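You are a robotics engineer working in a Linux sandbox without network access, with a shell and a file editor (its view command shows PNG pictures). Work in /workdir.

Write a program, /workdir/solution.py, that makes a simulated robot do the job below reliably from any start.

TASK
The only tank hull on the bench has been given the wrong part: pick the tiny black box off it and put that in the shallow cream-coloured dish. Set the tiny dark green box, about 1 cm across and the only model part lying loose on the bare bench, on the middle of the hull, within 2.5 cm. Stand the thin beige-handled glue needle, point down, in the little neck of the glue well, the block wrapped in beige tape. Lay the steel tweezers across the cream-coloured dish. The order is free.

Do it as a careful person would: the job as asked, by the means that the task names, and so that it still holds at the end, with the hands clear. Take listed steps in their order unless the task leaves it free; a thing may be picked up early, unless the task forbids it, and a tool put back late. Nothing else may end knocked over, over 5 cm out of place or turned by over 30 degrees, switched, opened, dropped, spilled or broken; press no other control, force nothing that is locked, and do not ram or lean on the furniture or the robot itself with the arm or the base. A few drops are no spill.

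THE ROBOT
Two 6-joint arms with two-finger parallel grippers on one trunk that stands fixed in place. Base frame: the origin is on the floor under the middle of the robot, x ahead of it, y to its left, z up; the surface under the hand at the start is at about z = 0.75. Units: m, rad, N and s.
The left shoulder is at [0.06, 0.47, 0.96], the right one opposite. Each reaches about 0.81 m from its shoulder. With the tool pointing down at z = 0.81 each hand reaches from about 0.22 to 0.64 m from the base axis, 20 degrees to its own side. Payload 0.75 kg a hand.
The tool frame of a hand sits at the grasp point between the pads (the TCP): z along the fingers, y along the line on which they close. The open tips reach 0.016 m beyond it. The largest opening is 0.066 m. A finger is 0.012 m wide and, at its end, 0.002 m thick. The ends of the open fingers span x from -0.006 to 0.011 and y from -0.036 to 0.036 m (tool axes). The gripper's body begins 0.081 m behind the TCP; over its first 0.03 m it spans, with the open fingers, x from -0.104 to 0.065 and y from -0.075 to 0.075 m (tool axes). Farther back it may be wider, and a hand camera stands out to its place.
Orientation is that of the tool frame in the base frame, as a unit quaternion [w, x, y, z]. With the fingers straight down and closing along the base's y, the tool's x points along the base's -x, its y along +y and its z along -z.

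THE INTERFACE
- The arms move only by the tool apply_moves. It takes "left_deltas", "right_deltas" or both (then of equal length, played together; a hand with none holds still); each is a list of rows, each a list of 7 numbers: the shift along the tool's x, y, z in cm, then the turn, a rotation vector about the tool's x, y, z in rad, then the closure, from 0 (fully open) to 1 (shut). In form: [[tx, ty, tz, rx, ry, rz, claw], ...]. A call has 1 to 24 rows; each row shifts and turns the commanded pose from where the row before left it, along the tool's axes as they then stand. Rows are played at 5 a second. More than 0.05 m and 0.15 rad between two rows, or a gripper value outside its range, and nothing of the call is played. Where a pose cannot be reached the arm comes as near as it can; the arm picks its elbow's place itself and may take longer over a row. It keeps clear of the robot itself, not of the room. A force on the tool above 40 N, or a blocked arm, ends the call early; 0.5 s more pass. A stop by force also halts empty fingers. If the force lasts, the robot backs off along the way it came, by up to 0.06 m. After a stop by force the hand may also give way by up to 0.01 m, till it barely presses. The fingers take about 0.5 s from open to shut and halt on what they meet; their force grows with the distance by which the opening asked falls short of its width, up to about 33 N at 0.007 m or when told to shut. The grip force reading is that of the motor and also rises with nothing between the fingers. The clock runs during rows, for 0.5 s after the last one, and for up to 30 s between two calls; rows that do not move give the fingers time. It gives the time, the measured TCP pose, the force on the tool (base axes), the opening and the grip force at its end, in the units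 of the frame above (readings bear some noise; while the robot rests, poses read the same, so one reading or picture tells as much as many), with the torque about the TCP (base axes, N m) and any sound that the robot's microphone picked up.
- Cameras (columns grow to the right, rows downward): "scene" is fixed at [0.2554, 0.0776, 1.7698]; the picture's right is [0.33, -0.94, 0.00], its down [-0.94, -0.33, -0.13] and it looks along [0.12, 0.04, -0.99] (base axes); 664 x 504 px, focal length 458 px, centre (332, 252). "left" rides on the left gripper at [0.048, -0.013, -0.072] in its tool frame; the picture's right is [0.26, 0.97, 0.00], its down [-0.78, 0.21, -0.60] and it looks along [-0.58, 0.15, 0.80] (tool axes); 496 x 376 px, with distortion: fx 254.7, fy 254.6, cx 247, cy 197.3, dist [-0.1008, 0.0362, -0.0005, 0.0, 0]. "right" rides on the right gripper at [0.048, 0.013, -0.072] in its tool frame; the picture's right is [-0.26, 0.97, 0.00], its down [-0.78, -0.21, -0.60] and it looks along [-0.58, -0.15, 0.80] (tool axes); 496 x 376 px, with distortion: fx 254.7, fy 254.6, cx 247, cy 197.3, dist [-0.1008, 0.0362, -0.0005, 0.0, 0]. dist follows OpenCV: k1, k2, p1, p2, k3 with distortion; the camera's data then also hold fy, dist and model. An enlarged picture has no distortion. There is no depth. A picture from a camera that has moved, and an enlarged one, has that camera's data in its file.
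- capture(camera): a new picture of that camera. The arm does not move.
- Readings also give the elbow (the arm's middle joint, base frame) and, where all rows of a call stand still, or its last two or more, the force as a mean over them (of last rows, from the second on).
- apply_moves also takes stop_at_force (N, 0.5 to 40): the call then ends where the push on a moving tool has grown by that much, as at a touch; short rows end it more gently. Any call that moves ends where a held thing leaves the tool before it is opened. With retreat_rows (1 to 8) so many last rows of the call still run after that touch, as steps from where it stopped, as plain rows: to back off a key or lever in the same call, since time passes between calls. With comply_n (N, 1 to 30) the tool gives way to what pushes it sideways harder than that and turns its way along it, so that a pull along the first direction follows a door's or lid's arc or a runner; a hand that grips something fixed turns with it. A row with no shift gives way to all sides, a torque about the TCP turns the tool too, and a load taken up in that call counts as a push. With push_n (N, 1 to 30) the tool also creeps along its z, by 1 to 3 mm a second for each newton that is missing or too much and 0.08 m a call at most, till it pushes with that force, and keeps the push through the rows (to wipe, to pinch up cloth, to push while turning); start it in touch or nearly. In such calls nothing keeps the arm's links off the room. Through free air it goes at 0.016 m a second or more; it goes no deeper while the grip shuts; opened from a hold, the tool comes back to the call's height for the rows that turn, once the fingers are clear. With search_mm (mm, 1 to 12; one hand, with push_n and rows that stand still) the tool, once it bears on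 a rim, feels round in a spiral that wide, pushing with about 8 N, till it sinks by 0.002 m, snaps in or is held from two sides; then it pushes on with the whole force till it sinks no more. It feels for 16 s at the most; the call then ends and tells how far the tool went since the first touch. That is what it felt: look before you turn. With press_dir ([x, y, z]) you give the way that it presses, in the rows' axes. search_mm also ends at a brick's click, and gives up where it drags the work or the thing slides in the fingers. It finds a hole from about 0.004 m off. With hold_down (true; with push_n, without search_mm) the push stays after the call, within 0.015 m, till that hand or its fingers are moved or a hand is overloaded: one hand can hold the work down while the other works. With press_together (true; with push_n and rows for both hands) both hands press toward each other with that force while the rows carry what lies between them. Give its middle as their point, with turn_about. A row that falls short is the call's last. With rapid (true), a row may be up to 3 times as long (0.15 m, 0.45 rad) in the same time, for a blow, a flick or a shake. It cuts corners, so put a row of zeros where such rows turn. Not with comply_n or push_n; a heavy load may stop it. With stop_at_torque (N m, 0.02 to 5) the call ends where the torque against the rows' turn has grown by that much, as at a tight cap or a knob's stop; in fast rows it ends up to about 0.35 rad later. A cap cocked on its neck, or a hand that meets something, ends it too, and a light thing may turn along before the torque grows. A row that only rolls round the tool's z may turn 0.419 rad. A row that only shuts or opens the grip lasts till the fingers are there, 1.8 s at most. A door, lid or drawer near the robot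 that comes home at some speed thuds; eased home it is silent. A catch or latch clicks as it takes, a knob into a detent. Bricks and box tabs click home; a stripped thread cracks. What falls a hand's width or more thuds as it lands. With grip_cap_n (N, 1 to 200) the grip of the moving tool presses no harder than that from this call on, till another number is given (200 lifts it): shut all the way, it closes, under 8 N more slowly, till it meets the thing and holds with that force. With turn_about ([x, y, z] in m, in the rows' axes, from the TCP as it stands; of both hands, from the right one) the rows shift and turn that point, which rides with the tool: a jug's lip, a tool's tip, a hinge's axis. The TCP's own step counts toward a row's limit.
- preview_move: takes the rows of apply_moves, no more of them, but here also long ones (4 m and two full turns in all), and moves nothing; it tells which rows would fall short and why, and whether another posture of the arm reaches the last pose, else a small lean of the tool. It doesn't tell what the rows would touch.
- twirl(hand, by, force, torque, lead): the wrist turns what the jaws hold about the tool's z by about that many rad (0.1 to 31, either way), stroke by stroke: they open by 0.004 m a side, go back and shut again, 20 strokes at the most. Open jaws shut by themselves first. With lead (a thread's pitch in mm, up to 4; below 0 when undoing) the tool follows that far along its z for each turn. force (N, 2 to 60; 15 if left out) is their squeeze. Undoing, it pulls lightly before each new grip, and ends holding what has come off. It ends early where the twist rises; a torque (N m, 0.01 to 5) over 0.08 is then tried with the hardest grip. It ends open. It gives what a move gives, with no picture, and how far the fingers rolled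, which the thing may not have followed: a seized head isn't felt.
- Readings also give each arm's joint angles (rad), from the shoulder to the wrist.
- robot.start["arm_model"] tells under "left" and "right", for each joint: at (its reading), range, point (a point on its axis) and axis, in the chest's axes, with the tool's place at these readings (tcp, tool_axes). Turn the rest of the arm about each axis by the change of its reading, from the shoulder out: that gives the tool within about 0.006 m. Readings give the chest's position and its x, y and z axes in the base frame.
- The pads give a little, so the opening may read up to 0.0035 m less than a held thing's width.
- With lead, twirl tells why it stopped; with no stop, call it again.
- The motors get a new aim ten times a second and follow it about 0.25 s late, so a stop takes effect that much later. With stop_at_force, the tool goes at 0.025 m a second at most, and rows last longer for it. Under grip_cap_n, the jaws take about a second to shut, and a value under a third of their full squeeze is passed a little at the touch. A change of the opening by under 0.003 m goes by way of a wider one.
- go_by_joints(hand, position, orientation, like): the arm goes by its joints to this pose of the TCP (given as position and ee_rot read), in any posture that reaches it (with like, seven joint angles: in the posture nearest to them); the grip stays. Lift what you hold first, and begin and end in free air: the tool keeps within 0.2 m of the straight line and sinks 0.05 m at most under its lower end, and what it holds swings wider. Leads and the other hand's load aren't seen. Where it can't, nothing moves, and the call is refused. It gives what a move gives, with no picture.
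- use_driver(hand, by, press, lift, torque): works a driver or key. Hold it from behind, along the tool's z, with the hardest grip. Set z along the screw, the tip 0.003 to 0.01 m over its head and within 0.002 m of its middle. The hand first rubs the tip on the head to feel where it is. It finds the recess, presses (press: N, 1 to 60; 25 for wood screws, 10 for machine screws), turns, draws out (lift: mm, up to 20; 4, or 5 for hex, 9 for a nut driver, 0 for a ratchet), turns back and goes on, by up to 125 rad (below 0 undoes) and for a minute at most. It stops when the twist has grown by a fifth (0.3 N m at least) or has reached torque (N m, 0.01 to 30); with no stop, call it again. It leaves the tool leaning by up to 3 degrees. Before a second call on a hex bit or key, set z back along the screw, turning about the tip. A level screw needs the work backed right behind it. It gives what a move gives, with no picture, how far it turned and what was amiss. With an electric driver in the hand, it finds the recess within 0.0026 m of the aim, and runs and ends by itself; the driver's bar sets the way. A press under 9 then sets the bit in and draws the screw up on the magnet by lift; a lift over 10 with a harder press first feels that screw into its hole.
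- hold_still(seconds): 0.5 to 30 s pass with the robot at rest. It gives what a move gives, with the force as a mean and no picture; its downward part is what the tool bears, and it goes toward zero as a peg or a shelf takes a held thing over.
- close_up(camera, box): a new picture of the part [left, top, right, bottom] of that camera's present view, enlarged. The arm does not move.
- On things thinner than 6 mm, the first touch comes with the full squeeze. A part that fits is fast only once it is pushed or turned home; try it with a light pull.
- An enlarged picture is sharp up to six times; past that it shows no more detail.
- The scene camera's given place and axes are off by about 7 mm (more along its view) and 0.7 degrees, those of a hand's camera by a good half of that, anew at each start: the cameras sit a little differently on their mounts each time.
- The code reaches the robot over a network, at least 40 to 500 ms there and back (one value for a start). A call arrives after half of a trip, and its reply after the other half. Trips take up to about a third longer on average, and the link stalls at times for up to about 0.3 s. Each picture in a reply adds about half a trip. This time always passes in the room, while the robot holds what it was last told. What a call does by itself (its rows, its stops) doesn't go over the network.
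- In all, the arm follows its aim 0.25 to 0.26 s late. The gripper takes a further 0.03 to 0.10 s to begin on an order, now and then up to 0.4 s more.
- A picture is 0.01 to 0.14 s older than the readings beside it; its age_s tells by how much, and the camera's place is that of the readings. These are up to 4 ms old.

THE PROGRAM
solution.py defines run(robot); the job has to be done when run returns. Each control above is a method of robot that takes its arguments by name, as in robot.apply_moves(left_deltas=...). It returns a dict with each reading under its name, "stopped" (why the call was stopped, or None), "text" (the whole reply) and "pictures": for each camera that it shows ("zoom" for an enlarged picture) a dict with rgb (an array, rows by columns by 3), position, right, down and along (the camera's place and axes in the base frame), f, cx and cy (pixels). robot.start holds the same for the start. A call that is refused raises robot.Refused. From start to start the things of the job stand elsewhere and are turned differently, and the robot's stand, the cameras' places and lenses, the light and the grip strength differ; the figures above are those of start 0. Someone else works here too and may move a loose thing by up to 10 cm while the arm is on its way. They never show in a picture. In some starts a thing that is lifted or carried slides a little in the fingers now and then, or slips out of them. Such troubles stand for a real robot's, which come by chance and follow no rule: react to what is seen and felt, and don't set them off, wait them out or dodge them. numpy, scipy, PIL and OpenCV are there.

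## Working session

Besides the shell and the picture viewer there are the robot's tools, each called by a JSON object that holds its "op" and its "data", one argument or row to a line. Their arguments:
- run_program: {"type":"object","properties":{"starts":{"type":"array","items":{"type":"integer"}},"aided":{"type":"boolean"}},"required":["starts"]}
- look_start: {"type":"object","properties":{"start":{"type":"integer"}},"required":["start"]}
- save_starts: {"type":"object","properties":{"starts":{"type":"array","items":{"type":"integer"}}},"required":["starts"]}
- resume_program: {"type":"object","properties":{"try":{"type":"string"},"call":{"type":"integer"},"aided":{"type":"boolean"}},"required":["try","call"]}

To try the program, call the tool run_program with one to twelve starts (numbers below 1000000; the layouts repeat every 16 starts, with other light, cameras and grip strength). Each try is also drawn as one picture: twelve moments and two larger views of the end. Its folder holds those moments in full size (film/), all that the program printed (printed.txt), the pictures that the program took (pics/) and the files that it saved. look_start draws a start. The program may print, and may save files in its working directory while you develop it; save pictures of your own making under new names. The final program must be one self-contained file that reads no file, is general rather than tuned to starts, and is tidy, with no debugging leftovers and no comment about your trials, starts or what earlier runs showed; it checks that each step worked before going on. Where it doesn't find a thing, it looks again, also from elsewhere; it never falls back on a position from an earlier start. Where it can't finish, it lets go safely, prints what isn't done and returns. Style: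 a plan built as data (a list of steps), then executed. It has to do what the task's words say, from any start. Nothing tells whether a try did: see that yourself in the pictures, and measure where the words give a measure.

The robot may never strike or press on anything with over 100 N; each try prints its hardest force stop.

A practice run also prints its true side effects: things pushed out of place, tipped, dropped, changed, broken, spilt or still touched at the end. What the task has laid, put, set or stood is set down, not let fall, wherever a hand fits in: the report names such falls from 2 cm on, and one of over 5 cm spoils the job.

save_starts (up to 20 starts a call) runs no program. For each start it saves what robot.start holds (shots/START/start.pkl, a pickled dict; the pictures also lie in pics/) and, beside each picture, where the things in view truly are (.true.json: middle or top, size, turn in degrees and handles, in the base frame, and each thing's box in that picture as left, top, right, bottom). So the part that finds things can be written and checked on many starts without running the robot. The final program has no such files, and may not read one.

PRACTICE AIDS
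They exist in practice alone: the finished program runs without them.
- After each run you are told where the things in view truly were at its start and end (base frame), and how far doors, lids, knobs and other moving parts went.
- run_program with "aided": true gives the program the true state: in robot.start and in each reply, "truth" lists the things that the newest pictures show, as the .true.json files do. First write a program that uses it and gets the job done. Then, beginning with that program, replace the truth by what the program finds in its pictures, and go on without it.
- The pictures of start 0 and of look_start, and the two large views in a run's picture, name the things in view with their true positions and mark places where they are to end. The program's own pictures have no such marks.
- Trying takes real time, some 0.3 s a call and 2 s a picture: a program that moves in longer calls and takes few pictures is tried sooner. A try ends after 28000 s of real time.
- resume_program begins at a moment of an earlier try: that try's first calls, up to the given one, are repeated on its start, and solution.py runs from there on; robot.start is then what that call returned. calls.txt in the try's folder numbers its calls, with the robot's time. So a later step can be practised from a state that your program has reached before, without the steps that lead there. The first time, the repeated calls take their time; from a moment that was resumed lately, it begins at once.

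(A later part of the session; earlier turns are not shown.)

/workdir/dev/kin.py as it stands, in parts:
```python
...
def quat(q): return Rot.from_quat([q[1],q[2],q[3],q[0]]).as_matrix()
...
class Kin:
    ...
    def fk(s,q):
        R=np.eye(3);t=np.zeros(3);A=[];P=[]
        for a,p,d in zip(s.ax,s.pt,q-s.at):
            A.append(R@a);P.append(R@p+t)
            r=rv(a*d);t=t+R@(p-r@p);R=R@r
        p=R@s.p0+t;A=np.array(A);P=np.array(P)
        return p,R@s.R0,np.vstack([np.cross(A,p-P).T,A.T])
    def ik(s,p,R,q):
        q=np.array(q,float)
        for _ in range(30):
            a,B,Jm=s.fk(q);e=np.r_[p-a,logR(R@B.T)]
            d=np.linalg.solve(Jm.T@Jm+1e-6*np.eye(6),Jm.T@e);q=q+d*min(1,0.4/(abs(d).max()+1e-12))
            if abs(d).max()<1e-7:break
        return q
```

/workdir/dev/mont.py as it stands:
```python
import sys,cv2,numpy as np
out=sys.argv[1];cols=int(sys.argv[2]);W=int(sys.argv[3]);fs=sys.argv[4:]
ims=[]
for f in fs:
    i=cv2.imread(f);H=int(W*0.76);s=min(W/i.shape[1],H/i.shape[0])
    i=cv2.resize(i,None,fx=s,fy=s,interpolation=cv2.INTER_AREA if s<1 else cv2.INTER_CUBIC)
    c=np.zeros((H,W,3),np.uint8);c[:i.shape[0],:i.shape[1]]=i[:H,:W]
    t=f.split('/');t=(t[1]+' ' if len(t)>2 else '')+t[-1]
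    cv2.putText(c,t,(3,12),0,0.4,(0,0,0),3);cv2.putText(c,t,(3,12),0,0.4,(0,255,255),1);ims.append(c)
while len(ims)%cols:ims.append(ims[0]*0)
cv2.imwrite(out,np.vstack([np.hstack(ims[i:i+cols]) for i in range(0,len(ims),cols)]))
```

```bash
cd /workdir; ls runs/004_start0 | head; cat > dev/an1.py <<'E'
import pickle,sys,numpy as np
sys.path.insert(0,'dev')
from kin import *
np.set_printoptions(linewidth=200,suppress=True,precision=1)
L=pickle.load(open(sys.argv[1],'rb'))
st=L[0][1];K=Kin(st,'left')
print([k for k in st])
for e in L:
    if e[0]=='go' and e[1]=='left':
        _,_,tag,p,R,r=e
        q=np.array(r['left_joint angles'])[J]
        pm,Rm=np.array(r['left_position']),quat(r['left_ee_rot'])
        a,B,Jm=K.fk(q)
        qm=K.ik(pm,Rm,q);qc=K.ik(p,R,q)
        tau=Jm.T@np.r_[r['left_force'],r['left_wrist_torque']]
        f=lambda v,n=5,d=1:' '.join(f'{x:{n}.{d}f}' for x in v)
        print(f'{tag:5s}','fk',f((a-pm)*1e3,4),'|e',f((pm-p)*1e3),'|qc-q',f((qc-q)*1e3,4,0),'|tau',f(tau,5,2),'|q',f(q,6,3))
E
python3 dev/an1.py runs/004_start0/log.pkl
```

```text
calls.txt
film
film.png
log.pkl
pics
printed.txt
solution.py
['stopped', 'text', 't', 'left_position', 'left_ee_rot', 'left_force', 'left_wrist_torque', 'left_finger_gap', 'left_grasp_force', 'left_joint angles', 'left_elbow', 'right_position', 'right_ee_rot', 'right_force', 'right_wrist_torque', 'right_finger_gap', 'right_grasp_force', 'right_joint angles', 'right_elbow', 'chest position', 'chest axes', 'truth', 'pictures', 'arm_model']
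      fk -0.3  0.0 -0.6 |e   2.4   1.0  -1.6 |qc-q    7  -15    3   -7    5   10 |tau  0.07 -0.15 -3.78  0.02 -2.77 -0.01 |q -0.405 -0.476  2.236  0.007  1.389 -0.408
      fk -0.3  0.0  0.5 |e  -0.3   2.6   3.9 |qc-q    2   12   -3    4   -8   -3 |tau  0.05  1.05  4.85  0.10  2.62  0.00 |q  0.766  0.232  1.623 -0.003  1.285  0.770
big   fk -0.1 -0.2 -0.2 |e   4.3  -0.5   6.8 |qc-q    5    7   13    4  -12  -10 |tau -0.35 -2.86 -2.33 -0.38 -0.05  0.04 |q  0.979  0.487  1.628 -0.284  1.150 -0.539
big   fk -0.1 -0.3 -0.0 |e   1.3  -1.3  -7.0 |qc-q   -1  -30   16    1   -7    8 |tau  1.18  0.65 -4.26 -0.06 -3.11  0.06 |q  0.916  0.223  1.965 -0.393  0.984  1.299
big   fk  0.2 -0.1  0.1 |e   1.3   2.9   1.8 |qc-q    2    7   -6   12   -0  -10 |tau -0.43  1.22  5.12  0.13  3.03 -0.02 |q  0.946  0.440  1.501 -0.168  1.171 -0.333
big   fk -0.3 -0.1  0.2 |e   1.8   0.3  -7.2 |qc-q   -3  -29   17   13  -13   -8 |tau  0.45  0.02 -4.89 -0.13 -2.96  0.04 |q  0.941  0.380  1.848 -0.138  0.986 -0.433
big   fk -0.3 -0.3 -0.2 |e  -0.5   1.4 -12.5 |qc-q   -4  -34    6   10   -7    4 |tau  0.36  3.54  2.07 -0.05 -0.57 -0.06 |q  0.824  0.368  1.592  0.037  1.326  1.063
big   fk -0.8  0.0 -0.4 |e   1.9   2.0  -6.6 |qc-q    4  -23   11    4  -11   -6 |tau -0.09 -0.05 -4.59 -0.03 -2.66  0.12 |q  0.860  0.361  1.841 -0.099  0.878  0.670
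big   fk -0.1  0.5 -0.1 |e   2.5  -2.1  -4.4 |qc-q   -1  -22   11    3    1   -3 |tau  0.00  0.19 -4.32 -0.14 -3.16 -0.06 |q  0.712  0.038  2.051 -0.002  0.953 -0.272
big   fk -0.5  0.0 -0.3 |e   1.7   2.2   1.0 |qc-q    2    4   -3    9    1    3 |tau  0.40  1.05  4.93 -0.32  2.57 -0.07 |q  0.794  0.325  1.789  0.143  0.995  0.792
big   fk -0.1 -0.1  0.3 |e   1.7  -2.0  -4.5 |qc-q   -3  -25   14    7   -6   -8 |tau  0.54  0.27 -3.93  0.07 -2.11 -0.03 |q  0.831 -0.096  2.286 -0.068  0.667 -0.344
big   fk -0.1  0.1  0.1 |e   1.4   1.5   3.1 |qc-q    4    7    2    2   -9    8 |tau -0.52  0.40  4.25  0.23  2.24  0.07 |q  1.007  0.234  1.929 -0.216  0.738  1.037
big   fk  0.2  0.3  0.2 |e   0.1  -0.5   2.1 |qc-q   -3    6   -1    7    1   -6 |tau  0.53  1.15  4.85 -0.16  2.63 -0.03 |q  0.873  0.443  1.681  0.117  1.087  0.274
big   fk  0.0 -0.3  0.5 |e   1.8  -0.3  -5.7 |qc-q    2  -27   15    1   -8   -9 |tau  0.28  0.10 -4.65 -0.18 -2.75  0.05 |q  0.860  0.223  2.005 -0.215  1.122 -0.506
big   fk -0.1  0.3 -0.4 |e   1.1  -0.2   3.3 |qc-q   -2    8   -0    8   -0    6 |tau  0.13  0.72  4.46  0.16  2.22 -0.04 |q  0.745  0.278  1.848 -0.089  1.300 -0.080
big   fk -0.4  0.0  0.1 |e   2.6   3.5   2.2 |qc-q    7    7   -3    5   -2   13 |tau -0.27  0.89  4.84 -0.25  2.83 -0.06 |q  0.763  0.429  1.511 -0.005  1.372  0.052
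big   fk -0.9 -0.1 -0.1 |e   1.7  -0.8  -6.3 |qc-q   -3  -28   15    6  -10    2 |tau -0.12 -0.24 -4.77  0.28 -2.67 -0.11 |q  0.665  0.161  1.974  0.237  1.023  0.695
big   fk -0.7  0.3 -0.2 |e  -1.4  -2.6   4.3 |qc-q   -5   13   -5   -7   -1   -5 |tau  0.32  1.12  5.00  0.29  2.65  0.05 |q  0.616  0.463  1.700  0.017  1.307  0.639
big   fk -0.3  0.4 -0.5 |e   3.2  -0.8  -3.9 |qc-q    8  -28   17   -7  -10    7 |tau -0.37 -0.36 -4.33 -0.34 -2.24  0.04 |q  0.799 -0.052  2.178 -0.124  0.918  0.819
big   fk -0.3 -0.1  0.3 |e  -0.2  -1.1   2.5 |qc-q   -5    8   -1    4   -0   -8 |tau  0.19  1.21  4.76 -0.02  2.34 -0.01 |q  0.641  0.370  1.766  0.024  1.258  0.009
big   fk -0.2 -0.1 -0.1 |e   2.4   1.1  -4.3 |qc-q    4  -22   14   11  -14   -8 |tau -0.68  0.43 -3.78 -0.04 -2.13 -0.06 |q  0.742 -0.014  2.246  0.260  0.698 -1.080
big   fk  0.0  0.1  0.4 |e  -0.3  -0.3   3.7 |qc-q   -1    7    6    3  -12    6 |tau  0.69  0.42  4.14  0.13  2.13  0.04 |q  0.738  0.099  1.969  0.136  0.801 -0.922
big   fk  0.3 -0.1  0.3 |e   1.5   1.8   1.5 |qc-q    4    5   -1    6    0    3 |tau -0.07  1.08  4.20 -0.25  2.03 -0.08 |q  0.846  0.101  1.944  0.058  0.918  0.236
big   fk -0.2 -0.2 -0.2 |e   1.5   1.5   3.0 |qc-q    4    9   -5   -1    3   -7 |tau -0.75  1.27  5.35 -0.01  3.00  0.08 |q  0.853  0.476  1.607 -0.047  1.075 -0.237
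big   fk  0.1  0.5 -0.3 |e   0.5  -0.8 -10.1 |qc-q    0  -30    7    1    5    8 |tau  0.75  0.62 -4.12  0.10 -3.39  0.00 |q  0.827  0.398  1.749 -0.148  1.087  0.017
big   fk  0.1  0.6  0.1 |e   0.8   1.7 -10.3 |qc-q    5  -29   10   -4  -11   11 |tau -0.04  0.74 -3.59 -0.28 -2.34  0.02 |q  0.881  0.333  1.784 -0.258  0.923  0.510
big   fk  0.3  0.4  0.1 |e   3.0  -2.7   5.2 |qc-q   -4    6   13   15   -7   -5 |tau  0.30 -2.40 -2.15 -0.12 -0.17 -0.14 |q  0.841  0.361  1.831 -0.014  0.939  0.841
still fk -0.5 -0.2  0.4 |e   2.8  -2.1   4.2 |qc-q   -3    6   10    8   -5   -5 |tau  0.65 -2.10 -2.03  0.11 -0.25 -0.05 |q  0.840  0.361  1.834 -0.007  0.937  0.841
still fk -0.4 -0.3  0.6 |e   2.7  -2.0   4.0 |qc-q   -3    6   10    8   -5   -5 |tau  0.14 -2.40 -2.42 -0.07 -0.36 -0.04 |q  0.840  0.361  1.834 -0.007  0.937  0.841
still fk -0.5 -0.3 -0.1 |e   2.6  -1.8   3.8 |qc-q   -3    4   10    8   -5   -5 |tau  0.18 -1.57 -1.56 -0.02 -0.12 -0.03 |q  0.840  0.363  1.834 -0.007  0.937  0.841
still fk -0.8  0.1 -0.4 |e   2.4  -1.7   3.7 |qc-q   -3    4    8    8   -5   -5 |tau  0.38 -2.26 -2.08  0.05 -0.23 -0.01 |q  0.840  0.363  1.836 -0.007  0.937  0.841
s0    fk -0.3  0.5 -0.2 |e   0.6  -0.2   2.6 |qc-q   -2    7   -1    8   -1   -7 |tau  0.36 -0.17  2.67  0.09  1.86  0.01 |q  0.834  0.365  1.836 -0.007  0.937  0.838
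s0    fk -0.1 -0.3 -0.1 |e   0.4  -0.2   1.9 |qc-q   -3    5   -1    6    2   -8 |tau  0.41  1.00  4.75  0.05  2.43 -0.05 |q  0.829  0.372  1.827 -0.005  0.937  0.833
s0    fk -0.8 -0.4 -0.1 |e   0.4   0.4   2.6 |qc-q   -3    8   -3    6   -1   -7 |tau  0.57  0.63  4.66  0.14  2.52 -0.03 |q  0.824  0.375  1.819 -0.005  0.944  0.827
s0    fk -0.3 -0.4  0.4 |e  -0.2   0.3   2.3 |qc-q   -3    8   -3    6   -1   -8 |tau  0.19  1.26  4.96  0.01  2.49 -0.03 |q  0.819  0.380  1.810 -0.005  0.948  0.822
s0    fk -0.5 -0.1  0.2 |e  -0.2  -0.5   1.8 |qc-q   -5    7   -3    6    2  -10 |tau  0.62  0.70  4.68  0.20  2.51 -0.01 |q  0.815  0.387  1.801 -0.005  0.949  0.819
s0    fk -0.6 -0.2 -0.1 |e  -0.4  -0.2   2.6 |qc-q   -5    8   -3    6   -1   -8 |tau  0.53  1.16  5.00  0.12  2.58 -0.07 |q  0.810  0.391  1.792 -0.005  0.955  0.812
s0    fk -0.1  0.1  0.2 |e   2.9  -0.2   2.6 |qc-q    2    3    7    6   -4   -3 |tau -0.20 -1.25 -1.28 -0.23 -0.29 -0.08 |q  0.808  0.391  1.791 -0.005  0.955  0.812
s0    fk -1.0  0.2 -0.1 |e   3.8   0.4   1.1 |qc-q    4   -3    9    6   -8   -1 |tau  0.04 -1.67 -3.16 -0.13 -1.13 -0.09 |q  0.812  0.391  1.798 -0.005  0.955  0.815
s0    fk -0.7 -0.3  0.0 |e   3.2   0.3  -0.7 |qc-q    2   -8   11    6   -8   -2 |tau -0.15 -1.23 -3.40 -0.15 -1.47 -0.03 |q  0.819  0.391  1.805 -0.005  0.951  0.822
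s0    fk -0.1  0.1  0.1 |e   3.6   1.4  -2.7 |qc-q    6  -14   13    6   -9   -1 |tau -0.40 -1.02 -3.49 -0.32 -1.59 -0.08 |q  0.820  0.391  1.813 -0.005  0.948  0.826
s0    fk -0.4 -0.2  0.2 |e   3.3   1.4  -4.5 |qc-q    5  -19   15    6  -10   -0 |tau -0.03 -0.84 -4.48 -0.14 -2.32 -0.07 |q  0.827  0.391  1.820 -0.005  0.946  0.831
s0    fk -0.6 -0.0 -0.1 |e   2.6   1.9  -6.8 |qc-q    4  -24   13    6   -9    0 |tau -0.13  0.05 -4.33 -0.20 -2.57 -0.08 |q  0.833  0.391  1.831 -0.005  0.941  0.836
s0    fk -0.5  0.4  0.2 |e   2.1   2.2  -8.4 |qc-q    5  -28   12    6  -11   -1 |tau -0.10 -0.17 -5.44 -0.17 -3.19 -0.09 |q  0.838  0.389  1.840 -0.005  0.939  0.843
s0    fk -0.6  0.1  0.1 |e   2.0   1.9  -9.0 |qc-q    4  -30   13    6   -9   -3 |tau -0.52  0.08 -4.90 -0.32 -2.91 -0.06 |q  0.845  0.386  1.848 -0.005  0.934  0.850
s0    fk -0.2  0.3  0.3 |e   2.1   1.5  -8.4 |qc-q    4  -29   15    6  -11   -2 |tau -0.15  0.31 -4.80 -0.16 -2.93 -0.07 |q  0.850  0.380  1.855 -0.005  0.932  0.855
s0    fk -0.6  0.2 -0.0 |e   1.9   1.4  -8.2 |qc-q    3  -29   14    6  -11   -3 |tau -0.65 -0.14 -5.15 -0.36 -2.95 -0.04 |q  0.857  0.375  1.864 -0.005  0.929  0.862
s0    fk -0.2  0.2  0.5 |e   2.7   1.7  -7.6 |qc-q    6  -27   16    6  -12   -2 |tau  0.05  0.12 -4.61 -0.02 -2.76 -0.02 |q  0.860  0.368  1.871 -0.005  0.927  0.866
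s0    fk  0.0  0.2  0.5 |e   2.1   1.5  -7.7 |qc-q    4  -27   15    6  -12   -3 |tau  0.08  0.09 -4.89 -0.06 -2.88 -0.06 |q  0.867  0.363  1.880 -0.005  0.923  0.873
s0    fk -0.1  0.4  0.2 |e  -0.9   1.4  -7.6 |qc-q   -1  -22    6    6   -7   -9 |tau  0.33  1.32 -1.58  0.06 -1.28 -0.02 |q  0.867  0.363  1.881 -0.005  0.922  0.873
s0    fk -0.7 -0.3  0.1 |e  -2.2   2.6  -7.3 |qc-q   -4  -17   -2    6   -4   -8 |tau  0.45  2.39  2.69  0.15  0.75 -0.02 |q  0.864  0.363  1.880 -0.005  0.922  0.867
s0    fk -0.6 -0.4 -0.2 |e  -1.7   2.7  -5.6 |qc-q   -3  -12   -4    6   -1   -7 |tau  0.85  1.95  3.24  0.35  1.22  0.01 |q  0.857  0.363  1.874 -0.005  0.922  0.860
s0    fk -0.3  0.5 -0.4 |e  -0.8   1.2  -3.1 |qc-q   -1   -7   -3    6   -0   -8 |tau  0.16  1.80  3.67  0.09  1.40  0.01 |q  0.850  0.363  1.864 -0.005  0.925  0.855
s0    fk -0.1  0.1  0.2 |e  -0.8   0.4  -1.5 |qc-q   -3   -2   -3    6    1   -8 |tau  0.50  1.71  4.40  0.21  1.92  0.02 |q  0.846  0.363  1.855 -0.005  0.927  0.850
s0    fk -0.7 -0.1 -0.1 |e  -0.6   0.7   0.5 |qc-q   -4    4   -4    6   -0   -7 |tau  0.42  1.52  4.69  0.09  2.18 -0.06 |q  0.841  0.363  1.848 -0.005  0.932  0.843
s1    fk -0.5  0.2 -0.0 |e   1.0  -1.5   0.6 |qc-q   -4   -2    6    6   -4   -9 |tau  0.25 -0.39 -0.18  0.06 -0.00 -0.02 |q  0.836  0.363  1.847 -0.005  0.932  0.840
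s1    fk -0.6 -0.7  0.1 |e   1.2  -2.0  -0.2 |qc-q   -6   -8   13    6   -8   -8 |tau  0.31 -1.20 -3.10  0.07 -1.25 -0.01 |q  0.833  0.363  1.850 -0.005  0.932  0.834
s1    fk -0.5  0.4 -0.1 |e   0.3  -1.0  -3.4 |qc-q   -4  -14    9    6   -7   -8 |tau  0.58 -0.69 -3.93  0.17 -2.00 -0.00 |q  0.826  0.363  1.864 -0.005  0.927  0.829
s1    fk -0.2 -0.3  0.2 |e   0.1  -1.1  -4.8 |qc-q   -5  -20   13    6   -8  -10 |tau  0.48 -0.27 -3.88  0.12 -2.09 -0.01 |q  0.822  0.363  1.869 -0.005  0.925  0.826
s1    fk -0.7  0.1 -0.1 |e   0.1  -0.0  -7.1 |qc-q   -3  -25   12    6   -9   -8 |tau  0.40 -0.16 -4.69  0.12 -2.66 -0.01 |q  0.815  0.363  1.880 -0.005  0.922  0.819
s1    fk -0.4  0.2 -0.1 |e  -0.7  -0.8  -7.5 |qc-q   -5  -28   14    6  -11  -10 |tau  0.00  0.06 -4.86 -0.10 -2.85 -0.02 |q  0.812  0.360  1.887 -0.005  0.920  0.815
s1    fk -0.6  0.3 -0.4 |e  -0.7   2.3  -7.5 |qc-q   -0  -22    4    6   -7   -4 |tau  0.02  1.43  0.15 -0.07 -0.29 -0.02 |q  0.812  0.360  1.888 -0.005  0.920  0.815
s1    fk -0.6  0.7 -0.5 |e  -0.8   4.4  -7.1 |qc-q    4  -17   -5    6   -3   -1 |tau -0.31  2.61  2.82 -0.17  0.70 -0.03 |q  0.813  0.360  1.887 -0.005  0.920  0.817
s1    fk -0.5  0.2 -0.4 |e   0.6   2.3  -4.0 |qc-q    2  -11   -0    6   -2   -3 |tau -0.36  2.09  3.81 -0.20  1.36 -0.03 |q  0.820  0.360  1.873 -0.005  0.922  0.824
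s1    fk -0.4  0.6 -0.5 |e   1.8   2.3  -1.8 |qc-q    5   -5   -1    6   -1   -1 |tau  0.07  1.74  4.34  0.01  1.85 -0.03 |q  0.822  0.360  1.864 -0.005  0.925  0.827
s1    fk -0.6  0.4 -0.5 |e   1.8   1.7   0.4 |qc-q    3    1   -2    6   -1   -2 |tau -0.30  1.12  3.93 -0.20  1.80 -0.05 |q  0.829  0.360  1.855 -0.005  0.929  0.833
s1    fk -0.3  0.4 -0.5 |e   1.9   1.8   2.1 |qc-q    4    7   -4    6    2    0 |tau -0.40  1.35  4.97 -0.18  2.41 -0.03 |q  0.833  0.360  1.848 -0.005  0.930  0.836
s1    fk -0.8 -0.3  0.1 |e   1.9   1.8   1.9 |qc-q    2    7   -4    6    2   -2 |tau -0.63  1.16  5.08 -0.28  2.58 -0.03 |q  0.840  0.365  1.838 -0.005  0.934  0.843
s1    fk -0.9  0.2 -0.7 |e   2.2   1.1   1.9 |qc-q    2    4   -2    6    1   -2 |tau -0.35  0.98  4.76 -0.19  2.45 -0.04 |q  0.845  0.374  1.826 -0.005  0.939  0.848
s1    fk -0.2 -0.5  0.1 |e   2.5   1.8   1.7 |qc-q    4    5   -1    6    2   -1 |tau -0.47  1.12  4.95 -0.20  2.51 -0.01 |q  0.848  0.379  1.815 -0.005  0.942  0.852
s1    fk -0.4  0.2 -0.4 |e   2.6   1.7   1.8 |qc-q    5    4   -2    6    0   -1 |tau -0.83  0.71  4.57 -0.35  2.44 -0.02 |q  0.852  0.386  1.805 -0.005  0.948  0.857
s1    fk -0.1  0.4 -0.5 |e   3.0   1.8   2.5 |qc-q    7    5   -1    6   -1    0 |tau -0.73  1.04  4.98 -0.32  2.56 -0.03 |q  0.855  0.391  1.794 -0.005  0.953  0.860
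s1    fk  0.0 -0.3  0.2 |e   3.2   2.0   2.7 |qc-q    6    6    1    6   -1    1 |tau -0.33  1.11  4.92 -0.14  2.57 -0.03 |q  0.860  0.396  1.782 -0.005  0.958  0.864
s1    fk  0.2  0.2  0.5 |e   3.0  -1.5   2.4 |qc-q    2    0   11    6   -6   -6 |tau -0.31 -1.34 -1.30 -0.11 -0.20  0.01 |q  0.860  0.396  1.782 -0.005  0.958  0.866
s1    fk -0.1  0.6 -0.4 |e   2.0  -3.3   1.2 |qc-q   -3   -8   16    6  -10  -10 |tau  0.40 -2.48 -3.58  0.15 -1.10  0.02 |q  0.860  0.398  1.787 -0.005  0.958  0.866
s1    fk -0.4 -0.0 -0.2 |e   2.5  -2.8  -0.7 |qc-q   -3  -14   20    6  -11   -8 |tau  0.17 -0.76 -2.85  0.03 -1.30 -0.03 |q  0.855  0.398  1.794 -0.005  0.955  0.859
s1    fk  0.0 -0.4  0.0 |e   1.2  -1.3  -3.8 |qc-q   -3  -20   18    6  -11   -7 |tau  0.04 -0.65 -3.77  0.01 -1.91  0.04 |q  0.850  0.398  1.806 -0.005  0.951  0.853
s1    fk -0.3  0.3  0.2 |e   0.1  -0.3  -7.0 |qc-q   -3  -24   12    6   -8   -7 |tau  0.25 -0.29 -4.50  0.12 -2.51  0.07 |q  0.845  0.396  1.822 -0.005  0.944  0.848
s1    fk -0.6  0.0  0.2 |e   0.0   0.4  -9.1 |qc-q   -3  -29   13    6   -9   -7 |tau -0.16  0.09 -4.72 -0.05 -2.84  0.05 |q  0.840  0.396  1.831 -0.005  0.941  0.843
s2    fk -0.9  0.4 -0.3 |e   0.1   0.3 -10.8 |qc-q   -3  -32    8    6   -1   -7 |tau  0.65  0.73 -3.37  0.21 -2.76 -0.02 |q  0.840  0.393  1.833 -0.005  0.941  0.843
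s2    fk -0.6  0.3 -0.2 |e  -0.4   0.6 -10.3 |qc-q   -3  -29    5    6    1   -7 |tau  0.19  1.13 -3.04  0.01 -2.71 -0.03 |q  0.840  0.384  1.833 -0.005  0.948  0.843
s2    fk -0.5  0.0  0.1 |e  -1.2   1.7 -11.9 |qc-q   -3  -31    2    6    2   -7 |tau -0.02  2.30 -0.46 -0.09 -1.49 -0.04 |q  0.840  0.380  1.833 -0.005  0.956  0.843
s2    fk -0.7  0.1 -0.3 |e  -1.5   2.1 -12.1 |qc-q   -3  -30   -1    6    3   -7 |tau  0.04  2.57  0.16  0.01 -1.23 -0.01 |q  0.840  0.374  1.833 -0.005  0.963  0.843
s2    fk -0.5 -0.2 -0.2 |e  -2.3   3.2 -11.8 |qc-q   -3  -29   -2    6   -1   -7 |tau -0.19  3.35  1.96 -0.08 -0.39  0.00 |q  0.840  0.367  1.831 -0.005  0.976  0.843
s2    fk -0.4 -0.2  0.2 |e  -2.4   3.2 -12.3 |qc-q   -3  -28   -3    6    0   -7 |tau  0.34  3.64  2.32  0.11 -0.25 -0.01 |q  0.840  0.361  1.829 -0.005  0.983  0.843
s2    fk -0.6 -0.0 -0.2 |e  -2.2   3.0  -8.9 |qc-q   -3  -23    0    6   -8   -7 |tau -0.56  2.40  1.63 -0.20  0.32  0.03 |q  0.840  0.361  1.829 -0.005  0.983  0.843
s2    fk -0.7 -0.5  0.0 |e  -0.4   1.6  -5.7 |qc-q   -3  -17    5    6   -8   -7 |tau  0.46  1.23  0.11  0.19 -0.13  0.03 |q  0.840  0.361  1.827 -0.005  0.974  0.843
s2    fk -0.2 -0.5  0.3 |e   0.4   0.1  -2.6 |qc-q   -3  -11    8    6   -7   -7 |tau -0.12 -0.01 -0.26 -0.07  0.12  0.01 |q  0.840  0.360  1.827 -0.005  0.965  0.843
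s2    fk -0.2 -0.5  0.5 |e   1.6  -1.2   0.2 |qc-q   -3   -5   11    6   -7   -7 |tau  0.10 -1.32 -2.53  0.05 -0.84  0.03 |q  0.840  0.360  1.827 -0.005  0.956  0.843
s2    fk -0.6 -0.2  0.2 |e   2.1  -1.7   3.0 |qc-q   -3    1   12    6  -11   -7 |tau  0.53 -0.98 -0.58  0.22  0.32  0.03 |q  0.840  0.360  1.829 -0.005  0.951  0.843
s2    fk -0.7 -0.3 -0.3 |e   3.3  -2.8   6.1 |qc-q   -3    6   15    6  -10   -7 |tau -0.03 -2.73 -2.54 -0.02 -0.30 -0.02 |q  0.840  0.361  1.829 -0.005  0.942  0.843
s2    fk -0.1  0.4  0.2 |e   3.0  -2.6   6.6 |qc-q   -1    9   12    6  -10   -7 |tau  0.34 -1.64 -1.17  0.09  0.20 -0.02 |q  0.838  0.363  1.834 -0.005  0.934  0.843
s2    fk  0.1  0.2 -0.4 |e   3.3  -3.0   6.5 |qc-q   -1    6   15    6  -10   -7 |tau  0.02 -2.85 -2.52  0.00 -0.26 -0.00 |q  0.838  0.372  1.834 -0.005  0.925  0.843
s2    fk -0.0  0.0  0.1 |e   3.5  -2.9   6.2 |qc-q   -1    5   17    6  -13   -7 |tau  0.52 -2.08 -1.21  0.18  0.32 -0.01 |q  0.838  0.379  1.834 -0.005  0.920  0.843
s2    fk -0.4  0.3 -0.2 |e   4.0  -3.3   6.1 |qc-q   -1    5   17    6  -13   -7 |tau  0.27 -2.55 -2.49  0.09 -0.38 -0.00 |q  0.838  0.386  1.836 -0.005  0.911  0.843
s2    fk -0.0  0.2  0.0 |e   3.5  -3.1   5.9 |qc-q   -1    6   15    6  -11   -7 |tau -0.11 -1.84 -1.24 -0.10  0.19 -0.03 |q  0.838  0.391  1.840 -0.005  0.901  0.843
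s2    fk -0.3  0.1 -0.1 |e   4.1  -3.4   6.0 |qc-q   -1    5   16    6  -10   -7 |tau -0.14 -2.57 -2.31 -0.08 -0.26 -0.01 |q  0.838  0.398  1.841 -0.005  0.892  0.843
s2    fk -0.4  0.3 -0.1 |e   3.7  -3.0   2.5 |qc-q   -1   -1   12    6   -2   -7 |tau -0.17 -1.55 -2.16 -0.12 -0.88 -0.03 |q  0.838  0.398  1.843 -0.005  0.892  0.843
s2    fk -0.0  0.1  0.3 |e   2.4  -1.8  -0.9 |qc-q   -1   -7   10    6   -1   -7 |tau -0.22 -0.67 -1.10 -0.12 -0.75 -0.02 |q  0.838  0.398  1.843 -0.005  0.899  0.843
s2    fk  0.1  0.1 -0.0 |e   0.7   0.0  -3.6 |qc-q   -1  -14    8    6   -4   -7 |tau -0.71  1.48  1.89 -0.28  0.37 -0.01 |q  0.838  0.398  1.843 -0.005  0.911  0.843
s2    fk -0.1  0.3 -0.2 |e   0.2   0.6  -6.4 |qc-q   -1  -20    6    6   -1   -7 |tau -0.30  1.36  0.26 -0.13 -0.66 -0.01 |q  0.838  0.398  1.843 -0.005  0.916  0.843
s2    fk -0.6 -0.1 -0.3 |e  -0.8   1.5  -9.3 |qc-q   -3  -26    3    6    1   -7 |tau -0.10  1.93 -0.08 -0.05 -1.06  0.00 |q  0.840  0.398  1.843 -0.005  0.923  0.843
s2    fk -0.6 -0.3 -0.2 |e  -1.8   2.7 -11.8 |qc-q   -3  -31    3    6   -2   -7 |tau  0.34  3.42  2.13  0.17 -0.21  0.02 |q  0.840  0.398  1.841 -0.005  0.934  0.843
r0    fk  0.1  0.1  0.2 |e  -0.3   2.8  -9.0 |qc-q    1  -24    3    7   -2   -9 |tau -0.53  2.78  2.11 -0.03  0.00  0.06 |q  0.841  0.396  1.831 -0.019  0.949  0.857
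r0    fk -0.2  0.0  0.1 |e  -0.7   2.4  -7.2 |qc-q    2  -17   -0    1   -1    1 |tau -0.49  2.79  3.37 -0.04  0.79  0.05 |q  0.845  0.396  1.824 -0.024  0.963  0.859
r0    fk  0.1  0.1  0.3 |e   0.0   2.3  -5.1 |qc-q    4  -11   -1    0    1    0 |tau -0.65  2.12  3.60 -0.04  1.22  0.08 |q  0.848  0.396  1.815 -0.035  0.977  0.871
r0    fk -0.2  0.4 -0.1 |e   1.0   1.8  -1.7 |qc-q    4   -5    1    3   -4    1 |tau -0.20  1.95  4.51  0.14  1.94  0.06 |q  0.853  0.396  1.803 -0.049  0.997  0.881
r0    fk -0.4  0.0 -0.0 |e   1.5  -0.5  -1.9 |qc-q   -3  -11   11   10   -8  -10 |tau  0.12 -1.01 -3.70 -0.12 -1.76 -0.04 |q  0.855  0.396  1.803 -0.045  0.986  0.881
r0    fk -0.3  0.2 -0.1 |e   1.1  -1.6  -3.1 |qc-q   -5  -17   16   10  -12   -9 |tau  0.23 -1.21 -4.01 -0.06 -1.88 -0.03 |q  0.852  0.396  1.808 -0.033  0.974  0.869
r0    fk -0.1  0.5 -0.2 |e   0.7  -1.7  -5.3 |qc-q   -3  -24   17    4  -11   -4 |tau  0.24 -0.24 -3.98 -0.01 -2.23 -0.00 |q  0.845  0.396  1.817 -0.016  0.958  0.852
r0    fk -0.9 -0.3  0.3 |e  -0.2   0.0  -8.4 |qc-q   -6  -27   13    8   -9   -5 |tau  0.49  0.05 -4.86  0.08 -2.88 -0.02 |q  0.843  0.394  1.831 -0.007  0.941  0.841
r0    fk -0.1  0.2  0.2 |e  -0.5   0.2  -9.2 |qc-q   -4  -30   13    8  -10   -3 |tau  0.38  0.20 -4.98  0.04 -2.99 -0.03 |q  0.836  0.391  1.840  0.005  0.927  0.826
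r0    fk -0.2 -0.1  0.1 |e  -0.5   0.4  -9.0 |qc-q   -4  -31   15    8  -13  -10 |tau  0.32  0.21 -4.93  0.04 -2.97 -0.04 |q  0.831  0.386  1.848  0.019  0.915  0.820
r0    fk -0.3 -0.8  0.4 |e  -0.1   0.6  -9.0 |qc-q   -4  -30   16    7  -12   -7 |tau  0.18  0.14 -4.83  0.12 -2.84  0.05 |q  0.826  0.380  1.857  0.033  0.899  0.803
r0    fk -0.3 -0.4  0.2 |e   0.0   0.7  -9.2 |qc-q   -2  -31   14    5  -11   -2 |tau  0.32  0.18 -4.90  0.05 -2.91 -0.06 |q  0.819  0.375  1.868  0.049  0.883  0.784
r0    fk -0.2  0.1 -0.0 |e  -0.8   2.0  -9.3 |qc-q    3  -25    4   -4   -3    7 |tau -0.10  2.33  0.90  0.08 -0.58  0.07 |q  0.819  0.375  1.869  0.044  0.890  0.789
r0    fk -0.3 -0.5  0.3 |e  -0.1   3.8  -8.1 |qc-q    3  -19   -1    4   -0    0 |tau -0.49  2.75  3.10 -0.08  0.68  0.07 |q  0.824  0.374  1.864  0.023  0.902  0.810
r0    fk  0.3 -0.0  0.4 |e  -0.2   2.6  -6.6 |qc-q    5  -13   -4   -3    6    3 |tau -0.76  2.26  2.73 -0.18  0.61  0.06 |q  0.827  0.374  1.857  0.016  0.911  0.820
r0    fk -0.1 -0.3  0.0 |e   0.3   2.3  -2.9 |qc-q    3   -7    1    1   -3    0 |tau -0.42  2.23  3.96 -0.07  1.43  0.03 |q  0.834  0.374  1.843  0.000  0.935  0.836
r1    fk -0.3 -0.1  0.4 |e   0.1   0.6  -1.1 |qc-q   -4   -2    1   11   -2   -8 |tau  0.05  1.72  4.45 -0.10  1.92 -0.03 |q  0.836  0.374  1.834  0.003  0.948  0.831
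r1    fk -0.2 -0.1  0.1 |e   0.9  -0.1   0.9 |qc-q   -3    3   -1    9    3   -3 |tau  0.18  1.22  4.13 -0.07  1.92 -0.02 |q  0.829  0.374  1.827  0.019  0.956  0.813
r1    fk -0.5 -0.2 -0.2 |e   0.8  -0.5   2.8 |qc-q   -5    8   -2   11    3   -4 |tau  0.50  1.02  4.95  0.02  2.57 -0.05 |q  0.826  0.375  1.819  0.030  0.970  0.801
r1    fk -0.0  0.2 -0.2 |e   1.0   0.6   2.5 |qc-q    1    5    2    6   -6   -4 |tau  0.37  0.88  4.90 -0.05  2.64 -0.03 |q  0.815  0.384  1.806  0.047  0.993  0.789
r1    fk -0.4  0.0 -0.3 |e   2.7   0.0   1.9 |qc-q    4   -3   12    1  -13    1 |tau -0.24 -1.15 -1.06  0.05  0.06  0.04 |q  0.817  0.386  1.805  0.040  0.986  0.796
r1    fk -0.8  0.1 -0.5 |e   2.5  -0.8   0.3 |qc-q    0   -9   14    4  -13   -5 |tau -0.55 -1.71 -3.23 -0.03 -1.18  0.08 |q  0.826  0.386  1.812  0.024  0.972  0.815
r1    fk -0.2  0.4 -0.3 |e   2.7  -0.3  -2.4 |qc-q    3  -14   13    4   -7   -4 |tau -0.43 -0.91 -3.67 -0.02 -1.78  0.05 |q  0.829  0.386  1.822  0.010  0.953  0.827
r1    fk -0.2 -0.3  0.5 |e   2.1  -0.1  -4.1 |qc-q    1  -17   15    4   -9    2 |tau -0.31 -0.46 -3.60 -0.07 -1.89 -0.00 |q  0.836  0.384  1.829 -0.003  0.941  0.834
r1    fk -0.7  0.2 -0.3 |e   0.8   1.7  -7.1 |qc-q    3  -23    7    1   -7    0 |tau -0.37  0.13 -4.01 -0.07 -2.36  0.06 |q  0.840  0.384  1.845 -0.014  0.925  0.850
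r1    fk -0.3 -0.0 -0.1 |e   1.1   2.1  -8.0 |qc-q    6  -28   13   -2  -13    3 |tau -0.12  0.06 -4.30  0.05 -2.52  0.06 |q  0.843  0.384  1.848 -0.026  0.918  0.862
r1    fk -0.0  0.0  0.0 |e   1.2   2.7  -9.5 |qc-q    6  -29    9    1   -5    9 |tau -0.56  0.34 -4.24 -0.15 -2.58  0.05 |q  0.848  0.380  1.861 -0.044  0.897  0.871
r1    fk -0.5 -0.1  0.0 |e   1.2   2.2  -9.2 |qc-q    3  -28    9    5   -6    0 |tau -0.67  0.09 -4.40 -0.28 -2.54  0.02 |q  0.857  0.375  1.869 -0.063  0.885  0.895
r1    fk -0.0  0.2  0.0 |e  -1.0   1.9  -9.3 |qc-q   -1  -24    1    6    2   -3 |tau  0.33  2.68  1.07  0.05 -0.60 -0.03 |q  0.855  0.375  1.869 -0.049  0.890  0.883
r1    fk -0.4 -0.2 -0.0 |e  -1.1   1.4  -6.5 |qc-q   -4  -19    4    9   -6   -6 |tau  0.30  2.81  3.47  0.08  0.90 -0.04 |q  0.853  0.375  1.857 -0.037  0.911  0.871
r1    fk -0.5  0.5 -0.4 |e  -1.1   1.3  -5.0 |qc-q   -5  -14    0   13   -5   -9 |tau  0.88  2.34  3.41  0.28  1.01 -0.04 |q  0.848  0.375  1.852 -0.026  0.923  0.859
r1    fk -0.2  0.3 -0.4 |e  -1.0   0.7  -3.4 |qc-q   -4   -8   -1    8   -0    0 |tau  0.61  1.86  3.91  0.15  1.54 -0.04 |q  0.841  0.375  1.845 -0.007  0.932  0.836
r2    fk -0.1 -0.2 -0.1 |e  -0.9   0.5  -3.2 |qc-q   -4   -8    1    6   -0    5 |tau  0.19  1.21  1.43 -0.12  0.46 -0.11 |q  0.841  0.375  1.843 -0.005  0.932  0.846
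r2    fk -0.1 -0.2  0.2 |e  -0.8   0.4  -3.1 |qc-q   -4   -7    1    6   -0    0 |tau  0.29  1.00  1.70 -0.08  0.71 -0.13 |q  0.841  0.374  1.843 -0.005  0.932  0.866
r2    fk -0.0 -0.3  0.1 |e  -1.0   0.7  -2.3 |qc-q   -4   -7    4    6   -7    1 |tau  0.15  1.42  2.94  0.08  1.20 -0.02 |q  0.841  0.374  1.840 -0.005  0.939  0.880
r2    fk  0.0  0.1  0.0 |e  -0.8   0.5  -2.2 |qc-q   -3   -7    4    6   -7    4 |tau  0.59  0.30  0.84  0.07  0.60 -0.07 |q  0.840  0.374  1.840 -0.005  0.939  0.892
r2    fk -0.0  0.2 -0.1 |e  -0.7   0.4  -2.1 |qc-q   -3   -7    4    6   -7   -2 |tau  0.36  0.49  0.65  0.03  0.40 -0.03 |q  0.840  0.374  1.840 -0.005  0.939  0.883
r2    fk -0.4  0.1 -0.2 |e  -0.6   0.3  -2.0 |qc-q   -3   -7    4    4   -7   -5 |tau  0.16  0.73  0.97 -0.06  0.52 -0.04 |q  0.840  0.374  1.840 -0.003  0.939  0.871
r2    fk -0.5  0.1 -0.2 |e  -0.5   0.3  -2.0 |qc-q   -3   -7    4    4   -7   -4 |tau  0.56  0.88  1.19  0.08  0.58 -0.06 |q  0.840  0.374  1.840 -0.003  0.939  0.855
r2    fk -0.6 -0.1  0.0 |e   0.1   0.0  -1.7 |qc-q   -3   -7    6    4   -7   -5 |tau  0.37  0.67  1.18  0.02  0.68 -0.04 |q  0.840  0.374  1.838 -0.003  0.939  0.841
r2    fk -0.3  0.3 -0.1 |e   0.4   0.1  -1.6 |qc-q   -1   -7    6    4   -7    1 |tau  0.31 -0.19 -1.15 -0.03 -0.41 -0.05 |q  0.838  0.374  1.838 -0.003  0.939  0.820
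r2    fk -0.2  0.2 -0.1 |e   0.1   0.5  -1.6 |qc-q   -1   -7    5    4   -9   -9 |tau  0.07  1.20  2.24  0.11  0.70  0.04 |q  0.838  0.374  1.838 -0.003  0.941  0.815
r2    fk -0.4  0.4 -0.2 |e   0.3   0.3  -1.5 |qc-q   -1   -7    5    4   -9   -5 |tau  0.27  0.11  0.43  0.02  0.52 -0.03 |q  0.838  0.374  1.838 -0.003  0.941  0.796
r2    fk -0.5 -0.1 -0.2 |e   0.6   0.5  -1.5 |qc-q   -1   -7    5    4   -7    1 |tau  0.96 -0.28 -1.16  0.28 -0.37 -0.04 |q  0.838  0.374  1.838 -0.003  0.939  0.775
r2    fk -0.3 -0.2  0.0 |e   0.4   0.6  -1.7 |qc-q   -1   -7    5    4   -7    4 |tau  0.53 -0.61 -2.02  0.04 -0.79 -0.11 |q  0.838  0.374  1.838 -0.003  0.939  0.787
r2    fk  0.1  0.0  0.0 |e   0.6   0.9  -1.7 |qc-q    1   -7    5    4   -7   10 |tau  0.27 -0.11 -0.96 -0.08 -0.30 -0.11 |q  0.836  0.374  1.838 -0.003  0.939  0.796
r2    fk -0.5  0.5 -0.6 |e   1.2   0.4  -1.6 |qc-q    1   -7    4    4   -3    2 |tau  0.22  0.40  0.35  0.04  0.07 -0.04 |q  0.836  0.374  1.840 -0.003  0.935  0.819
r2    fk  0.1 -0.1 -0.2 |e   1.2   0.4  -1.5 |qc-q    1   -7    6    4   -3    3 |tau  0.10  0.65  1.72  0.10  0.62  0.00 |q  0.836  0.374  1.838 -0.003  0.935  0.833
```

```bash
cd /workdir; python3 - <<'E'
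import pickle
L=pickle.load(open('runs/004_start0/log.pkl','rb'))
for e in L:
    if e[0]=='zoom':
        print([k for k in e[1]], type(e[1].get('truth')));print(str(e[1].get('truth'))[:1500]);break
for e in L:
    if e[0]=='cap':
        print([k for k in e[1]]);print(str(e[1].get('truth'))[:1500]);print(e[1]['text']);break
E
P=runs/004_start0/pics; python3 dev/mont.py v/a.png 4 400 $(ls $P/*left.png | sed -n 2,13p)
```

```text
['stopped', 'text', '3.32 times; it has an f, cx and cy of its own', 'truth', 'pictures'] <class 'list'>
[{'name': 'glue needle', 'centre': [0.32, 0.136, 0.752], 'size': [0.004, 0.004, 0.068], 'yaw': 0.0, 'tilt': 90, 'foot_top_z': [0.75, 0.754]}, {'name': 'taped glue well', 'centre': [0.327, 0.0, 0.769], 'size': [0.111, 0.058, 0.039], 'yaw': -90.0, 'tilt': 0, 'foot_top_z': [0.75, 0.789]}, {'name': 'stowage box', 'centre': [0.43, 0.17, 0.765], 'size': [0.008, 0.005, 0.003], 'yaw': -90.0, 'tilt': 0, 'foot_top_z': [0.763, 0.766]}, {'name': 'dish flaps', 'top': [0.495, 0.288, 0.751], 'size': [0.064, 0.064], 'yaw': 132.0}, {'name': 'stowage box', 'centre': [0.388, 0.277, 0.751], 'size': [0.008, 0.005, 0.003], 'yaw': -45.0, 'tilt': 0, 'foot_top_z': [0.75, 0.753]}, {'name': 'glue-stained reject hull', 'centre': [0.43, 0.17, 0.759], 'size': [0.1, 0.041, 0.018], 'yaw': 0.0, 'tilt': 0, 'foot_top_z': [0.75, 0.768]}, {'name': 'steel tweezers', 'centre': [0.668, 0.197, 0.754], 'size': [0.14, 0.008, 0.009], 'yaw': 152.0, 'tilt': 0, 'foot_top_z': [0.75, 0.759]}, {'name': 'taped flap dish', 'centre': [0.495, 0.288, 0.756], 'size': [0.095, 0.094, 0.013], 'yaw': 132.0, 'tilt': 0, 'foot_top_z': [0.75, 0.763]}, {'name': 'hatch dish', 'centre': [0.286, -0.221, 0.757], 'size': [0.092, 0.091, 0.015], 'yaw': -90.0, 'tilt': 0, 'foot_top_z': [0.75, 0.765]}, {'name': 'plate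 dish', 'centre': [0.33, -0.134, 0.757], 'size': [0.092, 0.091, 0.015], 'yaw': -90.0, 'tilt': 0, 'foot_top_z': [0.75, 0.765]}, {'name': 'reject bin', 'centre': [0.555, -0.47, 0.813], 'size': [0.15, 0.235, 0.125], 'yaw': -90.0, 'tilt': 0
['stopped', 'text', 'taken', 'truth', 'pictures']
[{'name': 'glue needle', 'centre': [0.32, 0.136, 0.752], 'size': [0.004, 0.004, 0.068], 'yaw': 0.0, 'tilt': 90, 'foot_top_z': [0.75, 0.754]}, {'name': 'taped glue well', 'centre': [0.327, 0.0, 0.769], 'size': [0.111, 0.058, 0.039], 'yaw': -90.0, 'tilt': 0, 'foot_top_z': [0.75, 0.789]}, {'name': 'stowage box', 'centre': [0.43, 0.17, 0.765], 'size': [0.008, 0.005, 0.003], 'yaw': -90.0, 'tilt': 0, 'foot_top_z': [0.763, 0.766]}, {'name': 'dish flaps', 'top': [0.495, 0.288, 0.751], 'size': [0.064, 0.064], 'yaw': 132.0}, {'name': 'stowage box', 'centre': [0.388, 0.277, 0.751], 'size': [0.008, 0.005, 0.003], 'yaw': -45.0, 'tilt': 0, 'foot_top_z': [0.75, 0.753]}, {'name': 'glue-stained reject hull', 'centre': [0.43, 0.17, 0.759], 'size': [0.1, 0.041, 0.018], 'yaw': 0.0, 'tilt': 0, 'foot_top_z': [0.75, 0.768]}, {'name': 'steel tweezers', 'centre': [0.668, 0.197, 0.754], 'size': [0.14, 0.008, 0.009], 'yaw': 152.0, 'tilt': 0, 'foot_top_z': [0.75, 0.759]}, {'name': 'taped flap dish', 'centre': [0.495, 0.288, 0.756], 'size': [0.095, 0.094, 0.013], 'yaw': 132.0, 'tilt': 0, 'foot_top_z': [0.75, 0.763]}, {'name': 'lid', 'centre': [0.5, 0.05, 0.878], 'size': [0.028, 0.028, 0.016], 'yaw': -134.0, 'tilt': 0, 'foot_top_z': [0.87, 0.886]}, {'name': 'lid', 'centre': [0.474, -0.002, 0.868], 'size': [0.028, 0.028, 0.016], 'yaw': 70.0, 'tilt': 0, 'foot_top_z': [0.86, 0.876]}, {'name': 'glue remover bottle', 'centre': [0.5, 0.05, 0.816], 'size': [0.047, 0.047, 0.133], 'yaw': -134.0, 'tilt': 0, 'foot_t
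taken
```

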